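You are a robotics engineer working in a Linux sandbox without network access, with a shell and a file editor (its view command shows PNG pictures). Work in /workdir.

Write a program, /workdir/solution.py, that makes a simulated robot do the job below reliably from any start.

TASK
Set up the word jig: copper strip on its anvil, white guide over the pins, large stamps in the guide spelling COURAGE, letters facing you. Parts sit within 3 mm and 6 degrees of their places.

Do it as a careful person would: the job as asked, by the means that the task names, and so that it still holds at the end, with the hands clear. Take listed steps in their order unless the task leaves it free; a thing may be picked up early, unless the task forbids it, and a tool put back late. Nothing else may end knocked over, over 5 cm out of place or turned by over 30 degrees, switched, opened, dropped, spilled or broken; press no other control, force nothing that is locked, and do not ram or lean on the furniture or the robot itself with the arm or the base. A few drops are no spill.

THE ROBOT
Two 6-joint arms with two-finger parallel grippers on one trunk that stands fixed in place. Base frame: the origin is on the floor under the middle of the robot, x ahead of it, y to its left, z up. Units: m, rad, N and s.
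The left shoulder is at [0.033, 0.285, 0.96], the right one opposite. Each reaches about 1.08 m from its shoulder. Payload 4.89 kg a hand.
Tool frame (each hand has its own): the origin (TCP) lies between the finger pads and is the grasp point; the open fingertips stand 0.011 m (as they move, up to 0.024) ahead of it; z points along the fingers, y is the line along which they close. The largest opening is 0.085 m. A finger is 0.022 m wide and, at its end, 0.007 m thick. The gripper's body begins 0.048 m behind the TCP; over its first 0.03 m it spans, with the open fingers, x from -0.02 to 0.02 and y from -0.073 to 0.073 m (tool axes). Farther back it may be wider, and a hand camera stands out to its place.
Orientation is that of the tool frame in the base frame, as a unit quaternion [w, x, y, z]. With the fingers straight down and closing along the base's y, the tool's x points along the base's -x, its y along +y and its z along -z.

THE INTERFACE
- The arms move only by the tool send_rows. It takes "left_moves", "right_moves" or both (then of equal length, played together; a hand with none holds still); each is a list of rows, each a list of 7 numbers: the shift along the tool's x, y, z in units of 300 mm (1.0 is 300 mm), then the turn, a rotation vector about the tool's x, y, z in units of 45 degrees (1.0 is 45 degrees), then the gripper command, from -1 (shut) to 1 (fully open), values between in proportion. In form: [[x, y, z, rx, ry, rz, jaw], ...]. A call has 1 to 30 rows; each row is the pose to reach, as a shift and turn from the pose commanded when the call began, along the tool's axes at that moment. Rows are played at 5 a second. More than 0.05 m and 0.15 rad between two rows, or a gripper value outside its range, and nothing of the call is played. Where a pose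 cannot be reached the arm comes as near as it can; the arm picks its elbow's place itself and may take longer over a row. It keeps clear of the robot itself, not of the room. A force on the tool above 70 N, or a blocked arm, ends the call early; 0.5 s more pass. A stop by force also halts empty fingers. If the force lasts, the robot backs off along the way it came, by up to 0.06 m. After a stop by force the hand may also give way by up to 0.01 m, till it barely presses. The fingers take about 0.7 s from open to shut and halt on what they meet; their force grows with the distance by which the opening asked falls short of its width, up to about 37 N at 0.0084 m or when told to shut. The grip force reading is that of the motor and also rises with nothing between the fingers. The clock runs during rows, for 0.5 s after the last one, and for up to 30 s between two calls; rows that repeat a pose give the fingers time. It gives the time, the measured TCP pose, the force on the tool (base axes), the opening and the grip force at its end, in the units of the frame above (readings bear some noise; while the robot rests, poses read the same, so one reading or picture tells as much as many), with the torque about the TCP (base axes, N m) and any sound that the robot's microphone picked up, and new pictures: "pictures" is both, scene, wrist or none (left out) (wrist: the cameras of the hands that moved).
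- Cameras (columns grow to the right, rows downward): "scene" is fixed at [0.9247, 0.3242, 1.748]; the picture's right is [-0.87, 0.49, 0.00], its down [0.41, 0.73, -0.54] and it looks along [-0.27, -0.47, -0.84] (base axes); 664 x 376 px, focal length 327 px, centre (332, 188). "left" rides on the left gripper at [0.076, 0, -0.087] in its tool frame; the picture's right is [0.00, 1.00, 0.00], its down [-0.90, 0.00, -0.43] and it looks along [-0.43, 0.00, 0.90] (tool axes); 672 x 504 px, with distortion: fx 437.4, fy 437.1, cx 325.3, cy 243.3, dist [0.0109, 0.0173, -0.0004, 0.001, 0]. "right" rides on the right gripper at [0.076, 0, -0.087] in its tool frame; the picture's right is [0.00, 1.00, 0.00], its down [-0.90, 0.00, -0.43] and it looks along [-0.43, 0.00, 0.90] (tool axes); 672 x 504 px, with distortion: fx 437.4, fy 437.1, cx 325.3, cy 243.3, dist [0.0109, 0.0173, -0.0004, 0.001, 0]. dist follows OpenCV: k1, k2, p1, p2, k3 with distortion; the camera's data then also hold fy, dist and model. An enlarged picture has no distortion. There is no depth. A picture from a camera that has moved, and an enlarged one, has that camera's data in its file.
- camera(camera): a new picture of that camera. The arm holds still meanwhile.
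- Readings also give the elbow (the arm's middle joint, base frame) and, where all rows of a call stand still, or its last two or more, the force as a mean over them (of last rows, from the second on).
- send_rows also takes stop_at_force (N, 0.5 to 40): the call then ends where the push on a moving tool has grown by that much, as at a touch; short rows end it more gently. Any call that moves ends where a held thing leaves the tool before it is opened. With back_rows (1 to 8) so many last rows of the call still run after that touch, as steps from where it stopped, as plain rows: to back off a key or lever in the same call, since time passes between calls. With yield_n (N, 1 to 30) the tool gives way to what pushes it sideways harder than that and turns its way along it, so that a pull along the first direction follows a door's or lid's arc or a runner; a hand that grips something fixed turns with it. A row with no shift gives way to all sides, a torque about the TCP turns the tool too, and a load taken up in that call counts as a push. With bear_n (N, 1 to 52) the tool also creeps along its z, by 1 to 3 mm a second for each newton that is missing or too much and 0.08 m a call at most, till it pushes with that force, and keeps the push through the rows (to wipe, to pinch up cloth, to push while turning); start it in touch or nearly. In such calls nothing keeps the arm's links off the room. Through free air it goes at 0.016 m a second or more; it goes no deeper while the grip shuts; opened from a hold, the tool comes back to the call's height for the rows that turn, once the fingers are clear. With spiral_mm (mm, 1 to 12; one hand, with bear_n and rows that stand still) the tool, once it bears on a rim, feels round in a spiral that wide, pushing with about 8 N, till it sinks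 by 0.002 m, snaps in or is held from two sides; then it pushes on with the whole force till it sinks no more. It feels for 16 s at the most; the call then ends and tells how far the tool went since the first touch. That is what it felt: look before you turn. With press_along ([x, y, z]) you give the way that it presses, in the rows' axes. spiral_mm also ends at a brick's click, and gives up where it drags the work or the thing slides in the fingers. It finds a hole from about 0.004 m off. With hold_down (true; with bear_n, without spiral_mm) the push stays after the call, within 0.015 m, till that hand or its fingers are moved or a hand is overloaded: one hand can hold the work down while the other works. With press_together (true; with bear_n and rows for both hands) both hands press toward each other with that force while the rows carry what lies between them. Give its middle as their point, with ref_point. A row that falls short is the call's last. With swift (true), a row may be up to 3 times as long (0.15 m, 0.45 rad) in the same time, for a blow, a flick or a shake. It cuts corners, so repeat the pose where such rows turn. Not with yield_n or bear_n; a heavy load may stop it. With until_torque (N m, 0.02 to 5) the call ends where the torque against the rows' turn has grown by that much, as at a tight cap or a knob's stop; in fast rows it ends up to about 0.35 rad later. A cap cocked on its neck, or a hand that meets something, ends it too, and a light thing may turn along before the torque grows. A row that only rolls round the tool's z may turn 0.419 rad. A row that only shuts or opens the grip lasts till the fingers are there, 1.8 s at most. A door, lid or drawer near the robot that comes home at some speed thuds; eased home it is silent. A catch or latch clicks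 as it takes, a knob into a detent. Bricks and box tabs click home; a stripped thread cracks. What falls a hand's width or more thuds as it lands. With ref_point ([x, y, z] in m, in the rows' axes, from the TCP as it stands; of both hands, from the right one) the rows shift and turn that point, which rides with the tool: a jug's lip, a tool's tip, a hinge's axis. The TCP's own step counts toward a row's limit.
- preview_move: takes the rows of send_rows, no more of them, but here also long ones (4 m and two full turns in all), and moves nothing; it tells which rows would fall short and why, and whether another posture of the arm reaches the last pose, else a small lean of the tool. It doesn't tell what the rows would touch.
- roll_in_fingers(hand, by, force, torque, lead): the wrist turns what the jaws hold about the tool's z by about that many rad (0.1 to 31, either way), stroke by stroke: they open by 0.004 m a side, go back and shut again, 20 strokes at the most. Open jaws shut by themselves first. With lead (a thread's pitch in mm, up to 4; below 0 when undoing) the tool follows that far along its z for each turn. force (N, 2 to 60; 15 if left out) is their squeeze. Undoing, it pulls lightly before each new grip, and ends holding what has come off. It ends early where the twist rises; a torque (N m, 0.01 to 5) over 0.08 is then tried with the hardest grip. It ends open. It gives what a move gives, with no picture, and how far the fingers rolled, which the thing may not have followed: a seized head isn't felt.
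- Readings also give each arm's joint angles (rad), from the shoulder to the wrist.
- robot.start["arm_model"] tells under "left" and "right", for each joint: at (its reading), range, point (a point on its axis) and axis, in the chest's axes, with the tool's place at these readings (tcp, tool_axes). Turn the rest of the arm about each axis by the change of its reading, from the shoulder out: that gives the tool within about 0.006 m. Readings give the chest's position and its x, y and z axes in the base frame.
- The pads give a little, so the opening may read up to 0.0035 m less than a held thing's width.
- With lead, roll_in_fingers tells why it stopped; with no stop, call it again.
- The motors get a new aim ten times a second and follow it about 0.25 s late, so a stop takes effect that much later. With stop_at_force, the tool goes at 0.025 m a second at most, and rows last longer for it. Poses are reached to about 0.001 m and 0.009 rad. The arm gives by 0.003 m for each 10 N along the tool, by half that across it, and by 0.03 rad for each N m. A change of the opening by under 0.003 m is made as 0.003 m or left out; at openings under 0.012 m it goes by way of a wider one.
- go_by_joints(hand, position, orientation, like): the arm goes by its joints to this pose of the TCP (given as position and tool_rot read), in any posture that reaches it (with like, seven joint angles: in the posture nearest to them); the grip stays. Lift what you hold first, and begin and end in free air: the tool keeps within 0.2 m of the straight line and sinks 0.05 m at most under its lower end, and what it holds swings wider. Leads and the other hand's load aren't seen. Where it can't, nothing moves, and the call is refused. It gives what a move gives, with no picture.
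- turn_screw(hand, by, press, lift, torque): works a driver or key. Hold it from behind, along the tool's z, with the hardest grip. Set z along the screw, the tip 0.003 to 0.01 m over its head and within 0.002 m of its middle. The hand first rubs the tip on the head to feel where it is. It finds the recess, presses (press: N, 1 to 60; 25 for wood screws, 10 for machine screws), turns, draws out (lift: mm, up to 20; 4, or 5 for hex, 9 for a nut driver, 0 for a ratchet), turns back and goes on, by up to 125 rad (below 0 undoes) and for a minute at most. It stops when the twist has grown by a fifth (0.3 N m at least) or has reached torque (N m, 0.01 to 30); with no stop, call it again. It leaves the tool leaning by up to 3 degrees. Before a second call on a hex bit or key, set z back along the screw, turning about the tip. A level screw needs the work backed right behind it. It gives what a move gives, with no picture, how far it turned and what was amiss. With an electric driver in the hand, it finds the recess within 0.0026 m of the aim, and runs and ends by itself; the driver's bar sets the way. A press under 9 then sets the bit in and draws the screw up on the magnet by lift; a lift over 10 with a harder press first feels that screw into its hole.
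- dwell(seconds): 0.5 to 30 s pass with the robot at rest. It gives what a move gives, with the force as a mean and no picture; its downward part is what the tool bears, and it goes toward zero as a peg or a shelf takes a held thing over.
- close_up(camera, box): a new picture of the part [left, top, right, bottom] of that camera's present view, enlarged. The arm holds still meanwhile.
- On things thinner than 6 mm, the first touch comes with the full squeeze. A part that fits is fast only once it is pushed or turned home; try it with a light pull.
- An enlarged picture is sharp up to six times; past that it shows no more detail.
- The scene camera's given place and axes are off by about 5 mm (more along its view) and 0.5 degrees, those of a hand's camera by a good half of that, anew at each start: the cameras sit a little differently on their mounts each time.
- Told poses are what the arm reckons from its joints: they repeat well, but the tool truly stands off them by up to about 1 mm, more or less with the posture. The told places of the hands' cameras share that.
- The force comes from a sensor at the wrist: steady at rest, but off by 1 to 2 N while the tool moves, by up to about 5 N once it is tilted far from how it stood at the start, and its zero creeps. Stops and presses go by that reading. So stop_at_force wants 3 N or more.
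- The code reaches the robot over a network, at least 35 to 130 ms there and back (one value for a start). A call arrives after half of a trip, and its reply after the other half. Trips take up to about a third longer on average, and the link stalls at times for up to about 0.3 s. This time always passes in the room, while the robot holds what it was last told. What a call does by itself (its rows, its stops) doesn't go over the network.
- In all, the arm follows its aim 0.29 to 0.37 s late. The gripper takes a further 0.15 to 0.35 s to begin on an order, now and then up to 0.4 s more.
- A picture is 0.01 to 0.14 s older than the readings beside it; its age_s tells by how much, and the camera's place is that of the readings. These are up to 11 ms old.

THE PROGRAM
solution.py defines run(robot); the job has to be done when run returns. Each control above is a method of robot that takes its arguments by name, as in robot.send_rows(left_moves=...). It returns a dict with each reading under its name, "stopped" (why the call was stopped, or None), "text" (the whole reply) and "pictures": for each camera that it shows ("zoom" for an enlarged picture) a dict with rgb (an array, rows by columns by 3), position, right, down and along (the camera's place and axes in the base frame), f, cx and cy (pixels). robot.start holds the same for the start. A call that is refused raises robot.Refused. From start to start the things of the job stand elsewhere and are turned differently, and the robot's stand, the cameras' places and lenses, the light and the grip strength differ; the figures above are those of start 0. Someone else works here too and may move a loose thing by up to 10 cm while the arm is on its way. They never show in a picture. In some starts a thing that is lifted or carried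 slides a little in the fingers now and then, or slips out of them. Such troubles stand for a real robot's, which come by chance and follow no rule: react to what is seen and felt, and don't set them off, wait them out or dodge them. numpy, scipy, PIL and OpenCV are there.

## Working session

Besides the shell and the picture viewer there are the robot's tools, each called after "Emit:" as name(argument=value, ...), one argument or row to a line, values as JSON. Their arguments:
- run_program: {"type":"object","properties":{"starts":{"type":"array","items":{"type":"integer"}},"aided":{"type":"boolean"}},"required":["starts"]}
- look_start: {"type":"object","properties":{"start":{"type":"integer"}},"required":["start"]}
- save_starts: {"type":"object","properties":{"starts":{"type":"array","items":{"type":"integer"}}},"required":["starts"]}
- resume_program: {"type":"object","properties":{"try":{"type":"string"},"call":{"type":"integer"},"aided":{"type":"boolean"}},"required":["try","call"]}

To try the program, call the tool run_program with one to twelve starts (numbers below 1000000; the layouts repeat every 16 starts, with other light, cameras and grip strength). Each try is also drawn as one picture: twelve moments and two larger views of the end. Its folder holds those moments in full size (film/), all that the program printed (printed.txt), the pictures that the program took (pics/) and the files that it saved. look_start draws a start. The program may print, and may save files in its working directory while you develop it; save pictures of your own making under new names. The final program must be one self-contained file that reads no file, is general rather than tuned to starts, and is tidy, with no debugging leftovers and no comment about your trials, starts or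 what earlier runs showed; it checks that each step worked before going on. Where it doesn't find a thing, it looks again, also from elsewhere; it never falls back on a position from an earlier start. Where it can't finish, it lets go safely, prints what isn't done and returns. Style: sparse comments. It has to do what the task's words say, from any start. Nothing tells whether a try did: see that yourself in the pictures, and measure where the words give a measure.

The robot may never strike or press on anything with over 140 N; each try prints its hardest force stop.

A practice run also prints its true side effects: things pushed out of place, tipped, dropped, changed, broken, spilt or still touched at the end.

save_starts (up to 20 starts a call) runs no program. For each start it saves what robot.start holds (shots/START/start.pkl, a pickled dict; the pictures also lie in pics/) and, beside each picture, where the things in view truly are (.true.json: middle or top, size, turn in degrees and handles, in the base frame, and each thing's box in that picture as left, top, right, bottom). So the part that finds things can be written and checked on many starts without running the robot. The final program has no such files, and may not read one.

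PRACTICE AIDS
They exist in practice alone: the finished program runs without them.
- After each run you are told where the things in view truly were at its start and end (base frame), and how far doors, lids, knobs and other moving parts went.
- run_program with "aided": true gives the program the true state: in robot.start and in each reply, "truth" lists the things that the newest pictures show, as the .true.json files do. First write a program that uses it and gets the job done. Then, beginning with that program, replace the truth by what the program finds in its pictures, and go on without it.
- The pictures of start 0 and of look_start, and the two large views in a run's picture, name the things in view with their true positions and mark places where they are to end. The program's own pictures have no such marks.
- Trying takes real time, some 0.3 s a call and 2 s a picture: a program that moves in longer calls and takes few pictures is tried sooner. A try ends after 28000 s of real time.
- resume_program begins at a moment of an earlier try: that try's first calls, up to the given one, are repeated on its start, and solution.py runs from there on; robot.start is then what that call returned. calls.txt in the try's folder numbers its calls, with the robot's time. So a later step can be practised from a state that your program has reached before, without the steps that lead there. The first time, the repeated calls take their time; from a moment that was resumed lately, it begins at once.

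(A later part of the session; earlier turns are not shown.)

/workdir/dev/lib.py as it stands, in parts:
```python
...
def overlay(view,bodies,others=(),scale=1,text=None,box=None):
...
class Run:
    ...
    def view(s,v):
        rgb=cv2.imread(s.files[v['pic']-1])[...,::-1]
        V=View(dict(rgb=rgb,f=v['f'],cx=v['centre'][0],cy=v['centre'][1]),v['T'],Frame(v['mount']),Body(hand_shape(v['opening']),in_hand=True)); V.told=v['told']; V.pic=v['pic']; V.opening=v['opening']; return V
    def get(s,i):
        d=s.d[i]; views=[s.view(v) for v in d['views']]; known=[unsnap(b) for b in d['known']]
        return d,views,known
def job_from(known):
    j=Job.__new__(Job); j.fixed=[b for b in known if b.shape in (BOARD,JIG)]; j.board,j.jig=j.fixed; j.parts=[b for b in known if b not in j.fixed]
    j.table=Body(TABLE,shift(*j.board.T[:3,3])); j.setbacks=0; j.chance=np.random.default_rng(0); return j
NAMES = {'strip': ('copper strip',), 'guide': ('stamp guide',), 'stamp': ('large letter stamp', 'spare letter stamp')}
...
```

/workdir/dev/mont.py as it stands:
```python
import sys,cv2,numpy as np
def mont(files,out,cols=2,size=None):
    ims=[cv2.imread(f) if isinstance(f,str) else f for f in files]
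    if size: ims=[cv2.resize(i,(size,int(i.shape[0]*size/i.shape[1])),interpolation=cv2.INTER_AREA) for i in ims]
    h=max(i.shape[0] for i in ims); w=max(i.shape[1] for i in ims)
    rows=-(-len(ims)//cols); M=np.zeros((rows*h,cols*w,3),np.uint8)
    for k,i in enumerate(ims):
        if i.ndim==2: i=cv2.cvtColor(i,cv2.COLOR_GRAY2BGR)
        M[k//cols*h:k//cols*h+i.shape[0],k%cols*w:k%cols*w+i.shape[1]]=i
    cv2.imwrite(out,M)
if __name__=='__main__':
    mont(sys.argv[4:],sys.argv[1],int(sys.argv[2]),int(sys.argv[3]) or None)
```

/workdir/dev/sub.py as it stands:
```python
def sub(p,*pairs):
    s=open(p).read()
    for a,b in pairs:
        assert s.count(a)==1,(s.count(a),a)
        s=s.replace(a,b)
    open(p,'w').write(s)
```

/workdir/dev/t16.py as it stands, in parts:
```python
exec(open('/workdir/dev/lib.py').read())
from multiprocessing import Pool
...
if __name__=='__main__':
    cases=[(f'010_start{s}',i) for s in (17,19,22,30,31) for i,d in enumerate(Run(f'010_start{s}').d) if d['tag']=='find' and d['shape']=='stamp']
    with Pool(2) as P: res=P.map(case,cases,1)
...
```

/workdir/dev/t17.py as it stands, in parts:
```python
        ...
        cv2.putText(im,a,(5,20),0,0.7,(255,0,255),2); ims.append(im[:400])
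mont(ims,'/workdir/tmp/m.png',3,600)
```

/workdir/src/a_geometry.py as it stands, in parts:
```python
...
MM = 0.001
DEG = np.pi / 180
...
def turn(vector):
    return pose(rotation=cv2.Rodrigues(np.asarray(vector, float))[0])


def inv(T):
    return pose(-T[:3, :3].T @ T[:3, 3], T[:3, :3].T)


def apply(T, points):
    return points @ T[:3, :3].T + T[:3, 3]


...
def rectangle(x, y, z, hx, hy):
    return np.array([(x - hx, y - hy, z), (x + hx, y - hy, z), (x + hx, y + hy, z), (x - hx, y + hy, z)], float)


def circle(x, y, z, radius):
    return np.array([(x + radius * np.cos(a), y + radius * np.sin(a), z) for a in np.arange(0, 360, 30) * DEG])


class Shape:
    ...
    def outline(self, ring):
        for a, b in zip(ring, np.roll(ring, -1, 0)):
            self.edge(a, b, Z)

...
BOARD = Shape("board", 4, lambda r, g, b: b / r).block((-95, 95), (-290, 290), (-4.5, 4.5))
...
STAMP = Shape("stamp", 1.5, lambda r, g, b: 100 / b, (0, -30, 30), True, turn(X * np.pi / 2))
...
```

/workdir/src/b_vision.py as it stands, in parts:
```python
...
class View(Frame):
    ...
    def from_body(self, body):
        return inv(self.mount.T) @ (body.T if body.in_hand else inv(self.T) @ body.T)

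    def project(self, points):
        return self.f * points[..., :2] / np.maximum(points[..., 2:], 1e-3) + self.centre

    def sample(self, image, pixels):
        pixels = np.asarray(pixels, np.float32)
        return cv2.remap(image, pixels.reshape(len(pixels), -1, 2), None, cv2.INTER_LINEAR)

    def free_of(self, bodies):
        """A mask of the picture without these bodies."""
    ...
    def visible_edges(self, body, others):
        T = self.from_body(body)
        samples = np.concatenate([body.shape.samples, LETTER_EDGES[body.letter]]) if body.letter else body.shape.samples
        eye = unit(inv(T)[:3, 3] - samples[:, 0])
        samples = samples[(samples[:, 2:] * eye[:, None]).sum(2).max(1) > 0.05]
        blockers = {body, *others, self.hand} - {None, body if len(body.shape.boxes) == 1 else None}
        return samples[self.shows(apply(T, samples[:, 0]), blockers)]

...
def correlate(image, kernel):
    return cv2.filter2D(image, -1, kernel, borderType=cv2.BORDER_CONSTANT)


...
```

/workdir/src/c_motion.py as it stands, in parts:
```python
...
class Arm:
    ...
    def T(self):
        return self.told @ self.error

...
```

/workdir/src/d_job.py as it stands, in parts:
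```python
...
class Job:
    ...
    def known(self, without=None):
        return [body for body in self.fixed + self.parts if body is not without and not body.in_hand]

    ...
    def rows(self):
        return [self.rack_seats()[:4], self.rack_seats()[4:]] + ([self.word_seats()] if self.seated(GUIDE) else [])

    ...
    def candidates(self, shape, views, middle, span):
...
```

```bash
cd /workdir && cut -c1-260 runs/011_start23/log.txt | grep -n -B6 -A28 Setback | head -90; echo ------; cut -c1-260 runs/011_start30/log.txt | grep -A70 -B5 -m1 Setback
```

```text
21-[193 c98 p31]  confirm stamp C True n117 s0.64>0.64 moved [0. 0. 0. 0. 0. 0.] [881. 324. 845.] r[ 0.  0. -0.] err[ 0.7 -0.4 -1.2] true yaw -90.0 tilt 0 C:0.97/s0.68
22-[207 c105 p32]  held stamp s0.65 w9.9 moved [ 0.2 -1.1  0.2  0.2 -0.1 -0.1] [846. 153. 914.] r[ 0. -0. -0.] err[ 0.1 -1.4 -2.6] true yaw -90.0 tilt 0
23-[216 c110 p33]  confirm stamp C True n107 s0.59>0.59 moved [0. 0. 0. 0. 0. 0.] [796. 154. 875.] r[ 0. -0. -0.] err[ 0.6 -0.4 -1.2] true yaw -90.0 tilt 0 C:0.98/s0.68
24-[216 c110 p33] plan stamp O right cost 1.1 open 28 depth 18 z [  0.  50. -87.] cam [ -0. -87. -50.] tip [-0.  0. 25.] goal [796. 136. 875.] 1.8s
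25-[230 c115 p34]  confirm stamp O True n72 s0.58>0.58 moved [0. 0. 0. 0. 0. 0.] [881. -92. 845.] r[ 0.  0. -0.] err[ 0.6 -0.4 -1.2] true yaw -90.0 tilt 0 O:0.89/s0.68
26-[238 c119 p34] STOPPED stopped in row 9 (right hand): the held thing left the tool; the commanded pose is now the measured one
27:[238 c119] >>> Setback: the stamp slipped out of the fingers.
28-[258 c130 p37]  confirm guide  True n511 s0.67>0.70 moved [-0.   0.   0.2 -0.1  0.1 -0.1] [796. 100. 856.] r[-0.  0. -0.] err[ 0.6 -0.4 -1.5] true yaw -90.0 tilt 0
29-[258 c130 p37]  confirm strip  True n0 s0.00>0.00 moved [0. 0. 0. 0. 0. 0.] [796. 100. 836.] r[-0.  1.  0.] err[ 0.7  0.1 -1.7] true yaw -90.0 tilt 0
30-[270 c139 p41] inspect U:0.97/s0.84 R:0.97/s0.84 O:0.97/s0.83 R:0.68/s0.78 => [('U', 0, 0.0), ('R', 0, 0.0), ('O', 0, 0.0), (None, 0, 0.0)]
31-[270 c139 p41] plan stamp O right cost 1.1 open 28 depth 18 z [  0.  50. -87.] cam [ 0. 87. 50.] tip [-0.  0. 25.] goal [796. 136. 875.] 1.9s
32-[280 c143 p42]  confirm stamp O True n48 s0.41>0.41 moved [0. 0. 0. 0. 0. 0.] [881. -92. 845.] r[ 0.  0. -0.] err[ 0.6 -0.4 -1.2] true yaw -88.0 tilt 0
33-[297 c151 p43]  held stamp s0.53 w9.9 moved [  0.3 -12.4   3.4 -17.1  -0.3   0.1] [795. 123. 924.] r[-17.  -0.  -0.] err[  1.3 -11.6   1. ] true yaw -91.0 tilt 1
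34-[299 c152 p43]   lag right 4 rows [3.3 0.8] [796. 120. 957.]
35-[302 c154 p43]   felt 8 short by [ 0.3  1.6 33.6]
36-[307 c157 p44]  held stamp s0.69 w9.9 moved [ 0.1  1.   1.7 -0.3 -0.3 -0. ] [796. 136. 959.] r[-0. -0. -0.] err[ 1.4 -4.8 -0. ] true yaw -90.0 tilt 4
37-[311 c159 p44]   felt 8 short by [-0.5 -0.6 34.9]
38-[314 c162 p45]  held stamp s0.68 w9.9 moved [ 0.6  0.8 -0.9  0.6 -0.7  0.1] [796. 136. 914.] r[ 0. -1.  0.] err[ 1.4 -4.6 -0.5] true yaw -90.0 tilt 4
39-[318 c165 p45]   felt 8 short by [-0.1  0.1 33.9]
40-[321 c168 p46]  held stamp s0.63 w9.9 moved [ 0.1  1.  -0.7  1.5 -0.2  0. ] [796. 137. 914.] r[ 2. -0.  0.] err[ 1.7 -3.6 -1. ] true yaw -90.0 tilt 5
41-[330 c171 p46]   felt 8 short by [ 0.1 -0.2 33.7]
42-[335 c174 p47]  held stamp s0.64 w9.9 moved [-0.   0.1 -0.   0.1 -0.  -0. ] [795. 136. 958.] r[0. 0. 0.] err[ 2.1 -3.2 -1.2] true yaw -90.0 tilt 3
43-[340 c176 p47]   felt 8 short by [ 0.2  0.5 11.4]
44-[344 c179 p48]  confirm stamp O True n108 s0.44>0.44 moved [0. 0. 0. 0. 0. 0.] [796. 136. 875.] r[ 0. -0. -0.] err[ 0.6 -0.4 -1.2] true yaw -90.0 tilt 0 O:0.97/s0.65
45-[344 c179 p48] plan stamp U right cost 1.1 open 28 depth 18 z [  0.  50. -87.] cam [ -0. -87. -50.] tip [-0.  0. 25.] goal [796. 118. 875.] 1.6s
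46-[354 c183 p49]  confirm stamp U True n118 s0.62>0.62 moved [0. 0. 0. 0. 0. 0.] [ 881. -156.  845.] r[ 0.  0. -0.] err[ 0.6 -0.4 -1.2] true yaw -90.0 tilt 0 U:0.89/s0.71
47-[368 c190 p50]  held stamp s0.61 w9.9 moved [-0.3  0.7  0.3 -0.4  0.4 -0. ] [845. 119. 915.] r[-0.  0.  0.] err[ 0.8  0.7 -1.3] true yaw -89.0 tilt 1
48-[378 c195 p51]  confirm stamp U True n108 s0.57>0.57 moved [0. 0. 0. 0. 0. 0.] [796. 118. 875.] r[ 0. -0. -0.] err[-0.4  0.6 -1.2] true yaw -90.0 tilt 0 U:0.77/s0.57
49-[378 c195 p51] plan stamp R right cost 1.1 open 28 depth 18 z [  0.  50. -87.] cam [ -0. -87. -50.] tip [-0. -0. 25.] goal [796. 100. 875.] 1.7s
50-[386 c199 p52]  confirm stamp R True n120 s0.53>0.53 moved [0. 0. 0. 0. 0. 0.] [ 881. -124.  845.] r[ 0.  0. -0.] err[ 0.6 -0.4 -1.2] true yaw -90.0 tilt 0 R:0.90/s0.69
51-[398 c205 p53]  held stamp s0.63 w9.9 moved [ 0.1  0.7 -0.6 -0.5 -0.2 -0.1] [845. 100. 914.] r[-0. -0.  0.] err[-0.   0.5 -1.1] true yaw -90.0 tilt 0
52-[410 c211 p54]  confirm stamp R True n110 s0.64>0.64 moved [0. 0. 0. 0. 0. 0.] [796. 100. 875.] r[ 0. -0. -0.] err[ 0.6 -0.4 -1.2] true yaw -90.0 tilt 0 R:0.86/s0.64
53-[410 c211 p54] plan stamp A left cost 0.8 open 28 depth 18 z [  -0.    0. -100.] cam [  0. 100.   0.] tip [ 0.  -4.5 19.5] goal [796.  82. 875.] 1.6s
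54-[424 c217 p55]  confirm stamp A True n115 s0.67>0.67 moved [0. 0. 0. 0. 0. 0.] [881. 356. 845.] r[ 0.  0. -0.] err[ 0.7 -0.4 -1.2] true yaw -90.0 tilt 0 A:0.98/s0.67
55-[438 c224 p56]  held stamp s0.61 w9.9 moved [ 0.1 -0.5  0.3  0.  -0.   0. ] [847.  81. 915.] r[ 0. -0. -0.] err[ 0.6 -1.1 -1.5] true yaw -90.0 tilt 0
------
[289 c142 p38]  held stamp s0.69 w10.1 moved [-0.1  1.8 -0.1 -0.9  0.1 -0. ] [794. 120. 918.] r[-1. -0. -0.] err[-0.7  1.9  0.7] true yaw -90.0 tilt 0
[299 c147 p39]  confirm stamp U True n108 s0.69>0.69 moved [0. 0. 0. 0. 0. 0.] [745. 118. 877.] r[-0. -0. -0.] err[-0.5  0.4  1.3] true yaw -90.0 tilt 0 U:0.91/s0.74
[299 c147 p39] plan stamp R right cost 0.9 open 28 depth 18 z [  0.  17. -98.] cam [ -0. -98. -17.] tip [-0.  -2.2 21.4] goal [745. 100. 877.] 1.5s
[307 c151 p40]  confirm stamp R True n120 s0.59>0.59 moved [0. 0. 0. 0. 0. 0.] [ 830. -124.  847.] r[-0.  0. -0.] err[0.4 0.2 1.3] true yaw -90.0 tilt 0 R:0.95/s0.75
[319 c157 p40] STOPPED stopped in row 9 (right hand): the held thing left the tool; the commanded pose is now the measured one
[319 c157] >>> Setback: the stamp slipped out of the fingers.
[345 c170 p43]  confirm guide  True n966 s0.74>0.77 moved [ 0.1 -0.2  0.4  0.  -0.3  0.1] [746. 100. 858.] r[ 0. -0.  0.] err[-0.4  0.2  1.2] true yaw -90.0 tilt 0
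[345 c170 p43]  confirm strip  True n0 s0.00>0.00 moved [0. 0. 0. 0. 0. 0.] [746. 101. 839.] r[-1.  1.  1.] err[0.6 0.  1.2] true yaw -90.0 tilt 0
[361 c180 p47] inspect A:0.30/s0.06 E:0.36/s0.04 E:0.24/s0.06 R:0.63/s0.84 => [None, None, None, (None, 0, 0.0)]
[378 c190 p51] inspect C:0.95/s0.80 O:0.96/s0.77 U:0.95/s0.80 R:0.23/s0.19 E:0.32/s0.04 E:0.31/s0.06 E:0.13/s0.11 => [('C', 0, 0.0), ('O', 0, 0.0), ('U', 0, 0.0), None, None, None, None]
[378 c190 p51] candidates stamp 0.55@1 0.44@32 0.41@78 0.34@22
[402 c199 p55]  examine stamp R True fit0.80 R:0.97/s0.80 from [798.  25. 815.] to [798.  24. 816.] r[-90.   2.  -2.] err[-0.2  0.4  1.6] true yaw 178.0 tilt 90 axis [  4. 100.  -0.]
[402 c199 p55] plan stamp none 1.8s
[402 c199 p55] plan stamp none 1.0s
[402 c199 p55] plan stamp none 0.9s
[402 c199 p55] plan stamp none 1.0s
[402 c199 p55] plan stamp none 1.0s
[402 c199 p55] plan stamp R right cost 1.9 open 28 depth 9 z [ 50.  -0. -87.] cam [87. -0. 50.] tip [0.  1.5 7.1] goal [830. -92. 847.] 1.5s
[402 c199 p55] plan stamp R right cost 2.7 open 28 depth 7 z [ 35. -35. -87.] cam [ 61. -61.  50.] tip [0.  3.5 7.1] goal [830. -92. 847.] 1.4s
[402 c199 p55] plan stamp R right cost 1.9 open 28 depth 9 z [  0.  50. -87.] cam [ 0. 87. 50.] tip [0.  1.5 7.1] goal [830. -92. 847.] 1.0s
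[402 c199 p55] plan stamp none 2.6s
[402 c199] >>> Setback: there is no way to take a stamp.
[429 c208 p58]  confirm guide  True n992 s0.74>0.74 moved [0. 0. 0. 0. 0. 0.] [746. 100. 858.] r[ 0. -0.  0.] err[-0.4  0.2  1.2] true yaw -90.0 tilt 0
[429 c208 p58]  confirm strip  True n0 s0.00>0.00 moved [0. 0. 0. 0. 0. 0.] [746. 101. 839.] r[-1.  1.  1.] err[0.6 0.  1.2] true yaw -90.0 tilt 0
[429 c208 p58]  confirm stamp R True n586 s0.57>0.57 moved [0. 0. 0. 0. 0. 0.] [798.  24. 816.] r[-90.   2.  -2.] err[-0.2  0.4  1.6] true yaw 178.0 tilt 90 -:0.00/s0.57
[439 c216 p62] inspect C:0.95/s0.81 O:0.95/s0.77 U:0.95/s0.80 E:0.31/s0.19 E:0.27/s0.03 C:0.27/s0.07 R:0.25/s0.14 => [('C', 0, 0.0), ('O', 0, 0.0), ('U', 0, 0.0), None, None, None, None]
[439 c216 p62] plan stamp none 1.9s
[439 c216 p62] plan stamp none 1.0s
[439 c216 p62] plan stamp none 1.0s
[439 c216 p62] plan stamp none 1.1s
[439 c216 p62] plan stamp none 1.1s
[439 c216 p62] plan stamp R right cost 2.3 open 28 depth 9 z [ 50.  -0. -87.] cam [87. -0. 50.] tip [ 0.   1.5 14.2] goal [830. -92. 847.] 1.5s
[439 c216 p62] plan stamp R right cost 2.7 open 28 depth 7 z [ 35. -35. -87.] cam [ 61. -61.  50.] tip [0.  3.5 7.1] goal [830. -92. 847.] 1.4s
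[439 c216 p62] plan stamp R right cost 1.9 open 28 depth 9 z [  0.  50. -87.] cam [ 0. 87. 50.] tip [0.  1.5 7.1] goal [830. -92. 847.] 1.1s
[439 c216 p62] plan stamp none 2.5s
[439 c216] >>> Setback: there is no way to take a stamp.
[464 c224 p65]  confirm guide  True n937 s0.79>0.79 moved [0. 0. 0. 0. 0. 0.] [746. 100. 858.] r[ 0. -0.  0.] err[-0.4  0.2  1.2] true yaw -90.0 tilt 0
[464 c224 p65]  confirm strip  True n0 s0.00>0.00 moved [0. 0. 0. 0. 0. 0.] [746. 101. 839.] r[-1.  1.  1.] err[0.6 0.  1.2] true yaw -90.0 tilt 0
[464 c224 p65]  confirm stamp R True n373 s0.57>0.57 moved [0. 0. 0. 0. 0. 0.] [798.  24. 816.] r[-90.   2.  -2.] err[-0.2  0.4  1.6] true yaw 178.0 tilt 90 -:0.00/s0.57
[478 c233 p69] inspect E:0.34/s0.07 E:0.39/s0.09 E:0.25/s0.06 R:0.64/s0.84 => [None, None, None, (None, 0, 0.0)]
[494 c243 p73] inspect C:0.95/s0.80 O:0.95/s0.77 U:0.95/s0.81 E:0.26/s0.18 E:0.29/s0.05 E:0.32/s0.07 E:0.23/s0.12 => [('C', 0, 0.0), ('O', 0, 0.0), ('U', 0, 0.0), None, None, None, None]
[494 c243 p73] plan stamp none 1.8s
[494 c243 p73] plan stamp none 0.9s
[494 c243 p73] plan stamp none 0.9s
[494 c243 p73] plan stamp none 1.0s
[494 c243 p73] plan stamp none 0.9s
[494 c243 p73] plan stamp R left cost 1.9 open 28 depth 9 z [ 50.  -0. -87.] cam [87. -0. 50.] tip [0.  1.5 7.1] goal [830. -92. 847.] 1.3s
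[494 c243 p73] plan stamp R right cost 2.7 open 28 depth 7 z [ 35. -35. -87.] cam [ 61. -61.  50.] tip [0.  3.5 7.1] goal [830. -92. 847.] 1.4s
[494 c243 p73] plan stamp R right cost 1.9 open 28 depth 9 z [  0.  50. -87.] cam [ 0. 87. 50.] tip [0.  1.5 7.1] goal [830. -92. 847.] 1.0s
[494 c243 p73] plan stamp none 2.4s
[494 c243] >>> Setback: there is no way to take a stamp.
[514 c246] >>> Not in place: R, A, G, E.
[514 c246 p73] end 516s real, cpu 98
```

View /workdir/runs/011_start30/film.png

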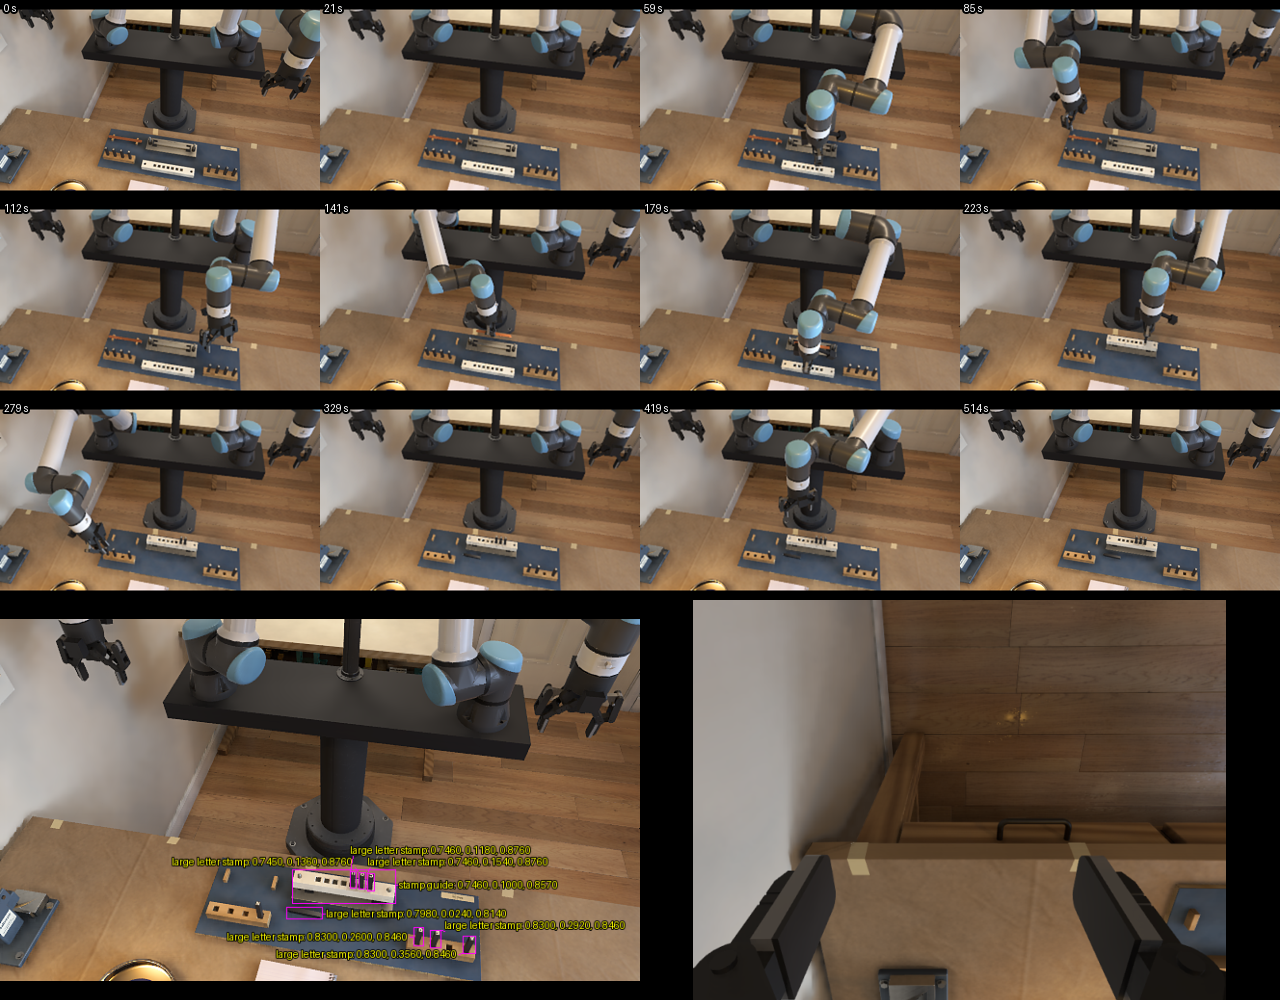

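```bash
cd /workdir && cat > dev/t18.py <<'E'
exec(open('/workdir/dev/lib.py').read())
ims=[]
for a in sys.argv[1:]:
    s,i=a.split('/'); r=Run(f'010_start{s}' if '_' not in s else s); d,views,known=r.get(int(i)); j=job_from(known)
    tr={tuple(o['centre']) for t_ in d['recent'][-len(views):] for o in t_ if o['name'] in NAMES['stamp']}
    seats=[s[:3,3] for row in j.rows() for s in row]
    tr=[np.array(c) for c in tr if min(np.linalg.norm(np.array(c)-s) for s in seats)>0.006]
    c=j.candidates(STAMP,views,d['middle'],d['span'])
    print(a,[x.round(3) for x in tr]); 
    for sc,p in c[:5]: print('   ',round(sc,2),p.T[:3,3].round(3),p.T[:3,2].round(2))
    x=min(tr,key=lambda x:np.linalg.norm(x[:2]-d['middle']))
    for v in views[:3]:
        im=overlay(v,[p for _,p in c[:4]],j.known(),2)
        u=v.project(apply(inv(v.T@v.mount.T),np.array([x])))[0]*2; cv2.circle(im,tuple(u.astype(int)),4,(255,255,0),1)
        u=np.clip(u.astype(int),(260,180),(1344-260,1008-180)); im=im[u[1]-180:u[1]+180,u[0]-260:u[0]+260].copy()
        cv2.putText(im,a,(5,20),0,0.7,(255,0,255),2); ims.append(im)
mont(ims,'/workdir/tmp/m.png',3,520)
E
OMP_NUM_THREADS=1 python dev/t18.py 31/24 19/34 17/32 30/24
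```

```text
31/24 [array([0.79, 0.05, 0.81]), array([0.8 , 0.29, 0.85])]
    0.42 [0.78 0.05 0.82] [ 0.   -1.    0.03]
    0.29 [0.74 0.12 0.88] [-0.  1. -0.]
    0.24 [0.77 0.06 0.86] [ 0.04  0.99 -0.11]
    0.21 [0.74 0.1  0.89] [-0.11  0.92  0.36]
    0.2 [0.77 0.08 0.86] [-0.33 -0.35  0.87]
19/34 [array([ 0.84, -0.03,  0.81]), array([ 0.88, -0.08,  0.81])]
    0.54 [ 0.88 -0.08  0.81] [0.24 0.97 0.01]
    0.41 [ 0.83 -0.03  0.82] [-0.02 -0.98  0.18]
    0.31 [ 0.83 -0.02  0.84] [-0.   -0.98  0.18]
17/32 [array([0.84, 0.05, 0.85]), array([ 0.84, -0.01,  0.85]), array([ 0.85, -0.17,  0.85])]
    0.39 [ 0.95 -0.04  0.82] [ 0.23  0.93 -0.27]
    0.37 [ 0.86 -0.13  0.82] [-0.    1.    0.01]
    0.3 [ 0.94 -0.06  0.83] [-0.19  0.95  0.24]
    0.24 [ 0.87 -0.16  0.86] [-0.24  0.9   0.36]
    0.12 [ 0.84 -0.18  0.89] [-0.62  0.27  0.73]
30/24 [array([0.79, 0.15, 0.85]), array([0.79, 0.08, 0.85])]
    0.31 [0.88 0.05 0.84] [ 0.01 -1.   -0.04]
    0.27 [0.9  0.07 0.82] [-0.03 -1.    0.01]
    0.26 [0.89 0.02 0.84] [-0.6   0.29  0.74]
    0.26 [0.75 0.1  0.88] [ 0. -1.  0.]
    0.14 [0.73 0.16 0.89] [ 0.18 -0.97 -0.15]
```

View /workdir/tmp/m.png

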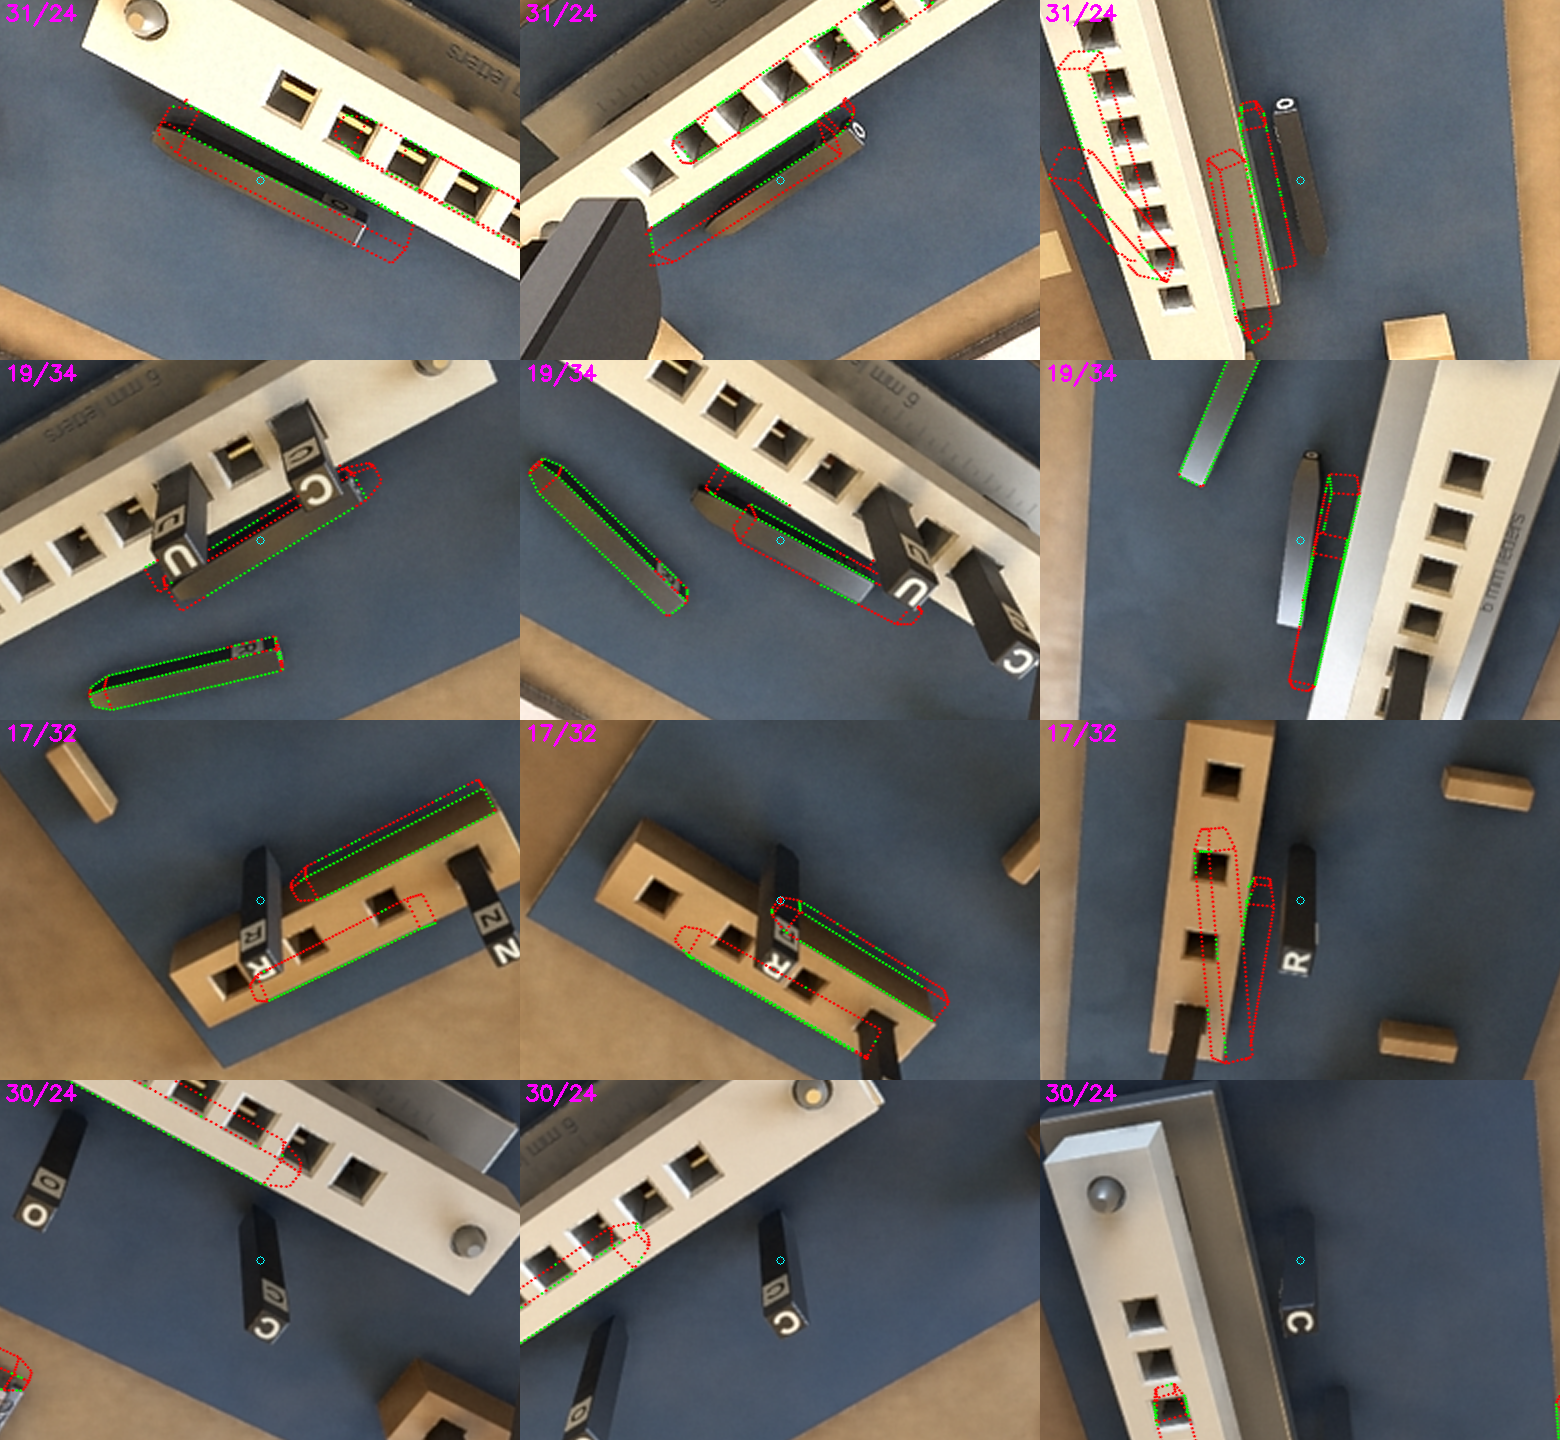

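```bash
cd /workdir && cp -r src tmp/src_011 && cat > dev/t19.py <<'E'
exec(open('/workdir/dev/lib.py').read())
import copy
for y in (-48,-16,16,48):
    for rack in (-208,208): BOARD.outline(rectangle(45,rack+y,27,6,6))
def unexplained(view,bodies):
    keep=np.ones(view.rgb.shape[:2],np.float32)
    for body in [view.hand,*bodies]:
        s=view.visible_edges(body,bodies)
        if not len(s): continue
        ends=apply(view.from_body(body),s[:,None,0]+np.array([[-0.7],[0.7]])*body.shape.spacing*MM*s[:,None,1])
        cv2.polylines(keep,np.int32(np.round(view.project(ends))),False,0,int(2.6*MM*view.f/np.median(ends[...,2]))+1)
    return keep*view.free_of([view.hand])
def thin(view):
    a,b,e=np.moveaxis(view.edges,2,0)[:3]
    ang=np.arctan2(b,a)/2; n=np.dstack([np.cos(ang),np.sin(ang)]); px=np.dstack(np.meshgrid(*map(np.arange,view.size)))
    pk=(e>=view.sample(e,px+n))&(e>view.sample(e,px-n))
    return pk*e/(e+view.edge_floor),ang
def ridges(view,keep,width):
    s,ang=thin(view); s=np.float32(s*keep)
    r=int(width*1.2)+1; plane=np.dstack(np.meshgrid(*[np.arange(-r,r+1)]*2))/width
    out=np.zeros_like(s)
    for angle in np.arange(0,180,15)*DEG:
        across,along=np.moveaxis(plane@turn(Z*angle)[:2,:2],2,0)
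        resp=np.float32(s*np.clip((np.cos(2*(ang-angle))-0.7)/0.2,0,1))
        fl=[np.minimum(correlate(resp,np.float32((np.abs(across-o)<0.25)&(np.abs(along)<0.8)))/(1.6*width),1) for o in (-0.55,0.55)]
        out=np.maximum(out,np.minimum(*fl))
    return out
if __name__=='__main__':
  ims=[]
  for a in sys.argv[1:]:
    s,i=a.split('/'); r=Run(f'010_start{s}' if '_' not in s else s); d,views,known=r.get(int(i)); j=job_from(known)
    for v in views[:3]:
        keep=unexplained(v,j.known()); s,_=thin(v); eye=v.T@v.mount.T
        R=ridges(v,keep,0.01*v.f*-eye[2,2]/(eye[2,3]-0.82))
        im=v.rgb[...,::-1]*0.45; im[...,1]+=s*keep*200; im[...,0]+=s*(1-keep)*200; im[...,2]+=R*255
        ims.append(np.clip(im,0,255).astype(np.uint8)[:420])
  mont(ims,'/workdir/tmp/m.png',3,620)
E
OMP_NUM_THREADS=1 python dev/t19.py 31/24 19/34 17/32 30/24; python -c "import cv2;print(cv2.__version__)"
```

```text
4.12.0
```

View /workdir/tmp/m.png

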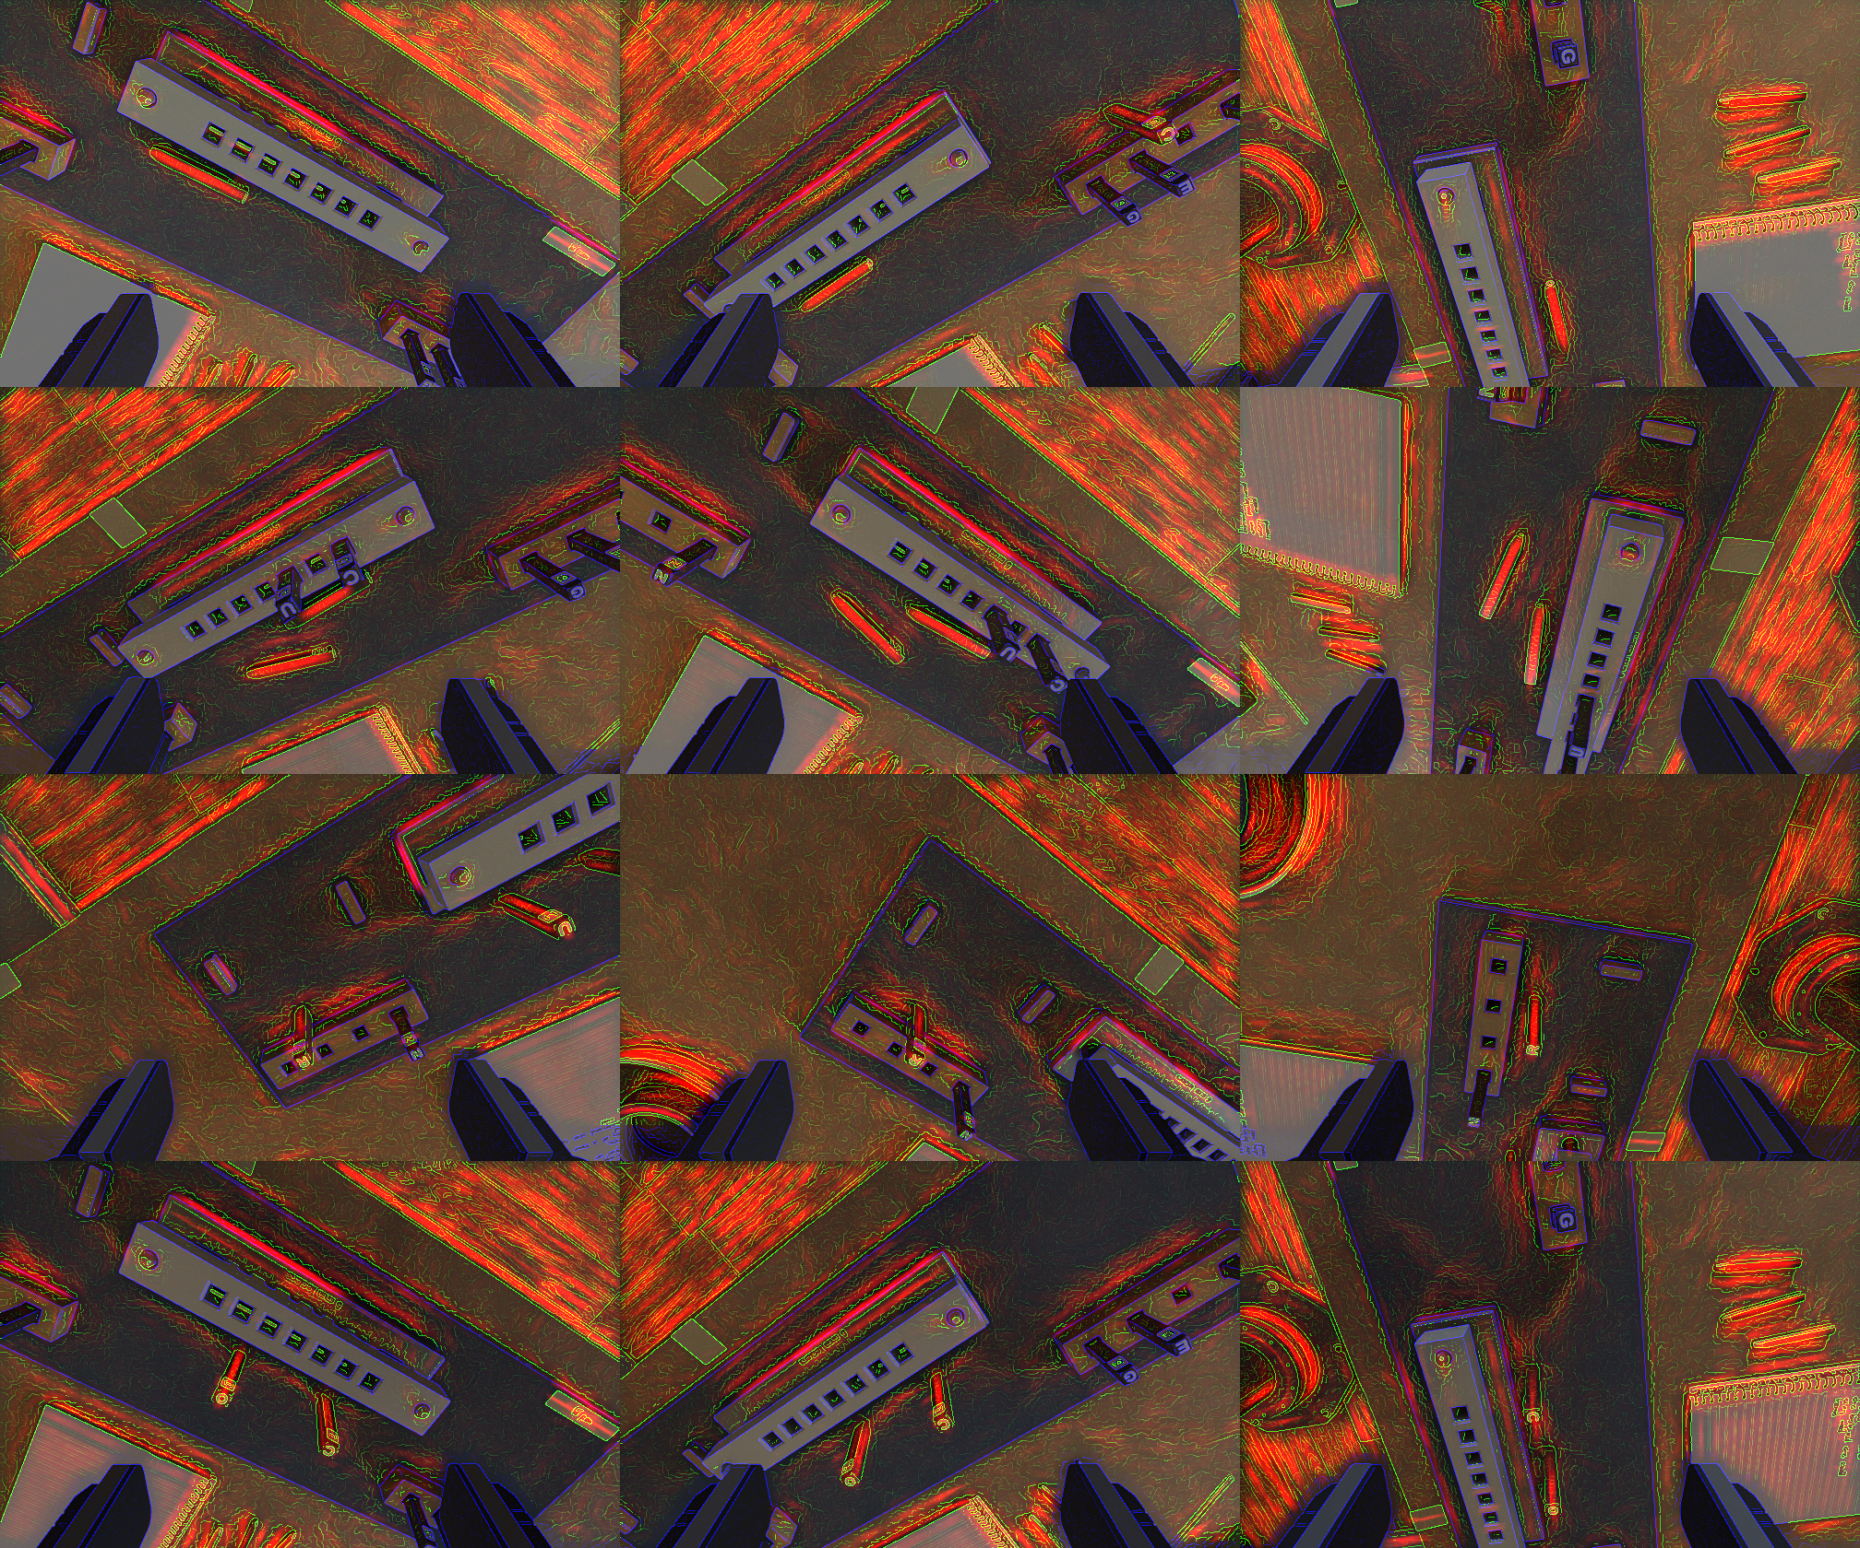

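```bash
cd /workdir && python - <<'E'
exec(open('dev/sub.py').read())
sub('dev/t19.py',("""    pk=(e>=view.sample(e,px+n))&(e>view.sample(e,px-n))
    return pk*e/(e+view.edge_floor),ang""","""    sl=np.sqrt(e); at=lambda k:view.sample(sl,px+k*n)
    pk=(sl>=at(1))&(sl>at(-1)); e=np.maximum(sl-(at(3)+at(-3))/2,0)**2
    return pk*e/(e+view.edge_floor),ang"""))
E
OMP_NUM_THREADS=1 python dev/t19.py 31/24 19/34 17/32 30/24
```

```text
(no output)
```

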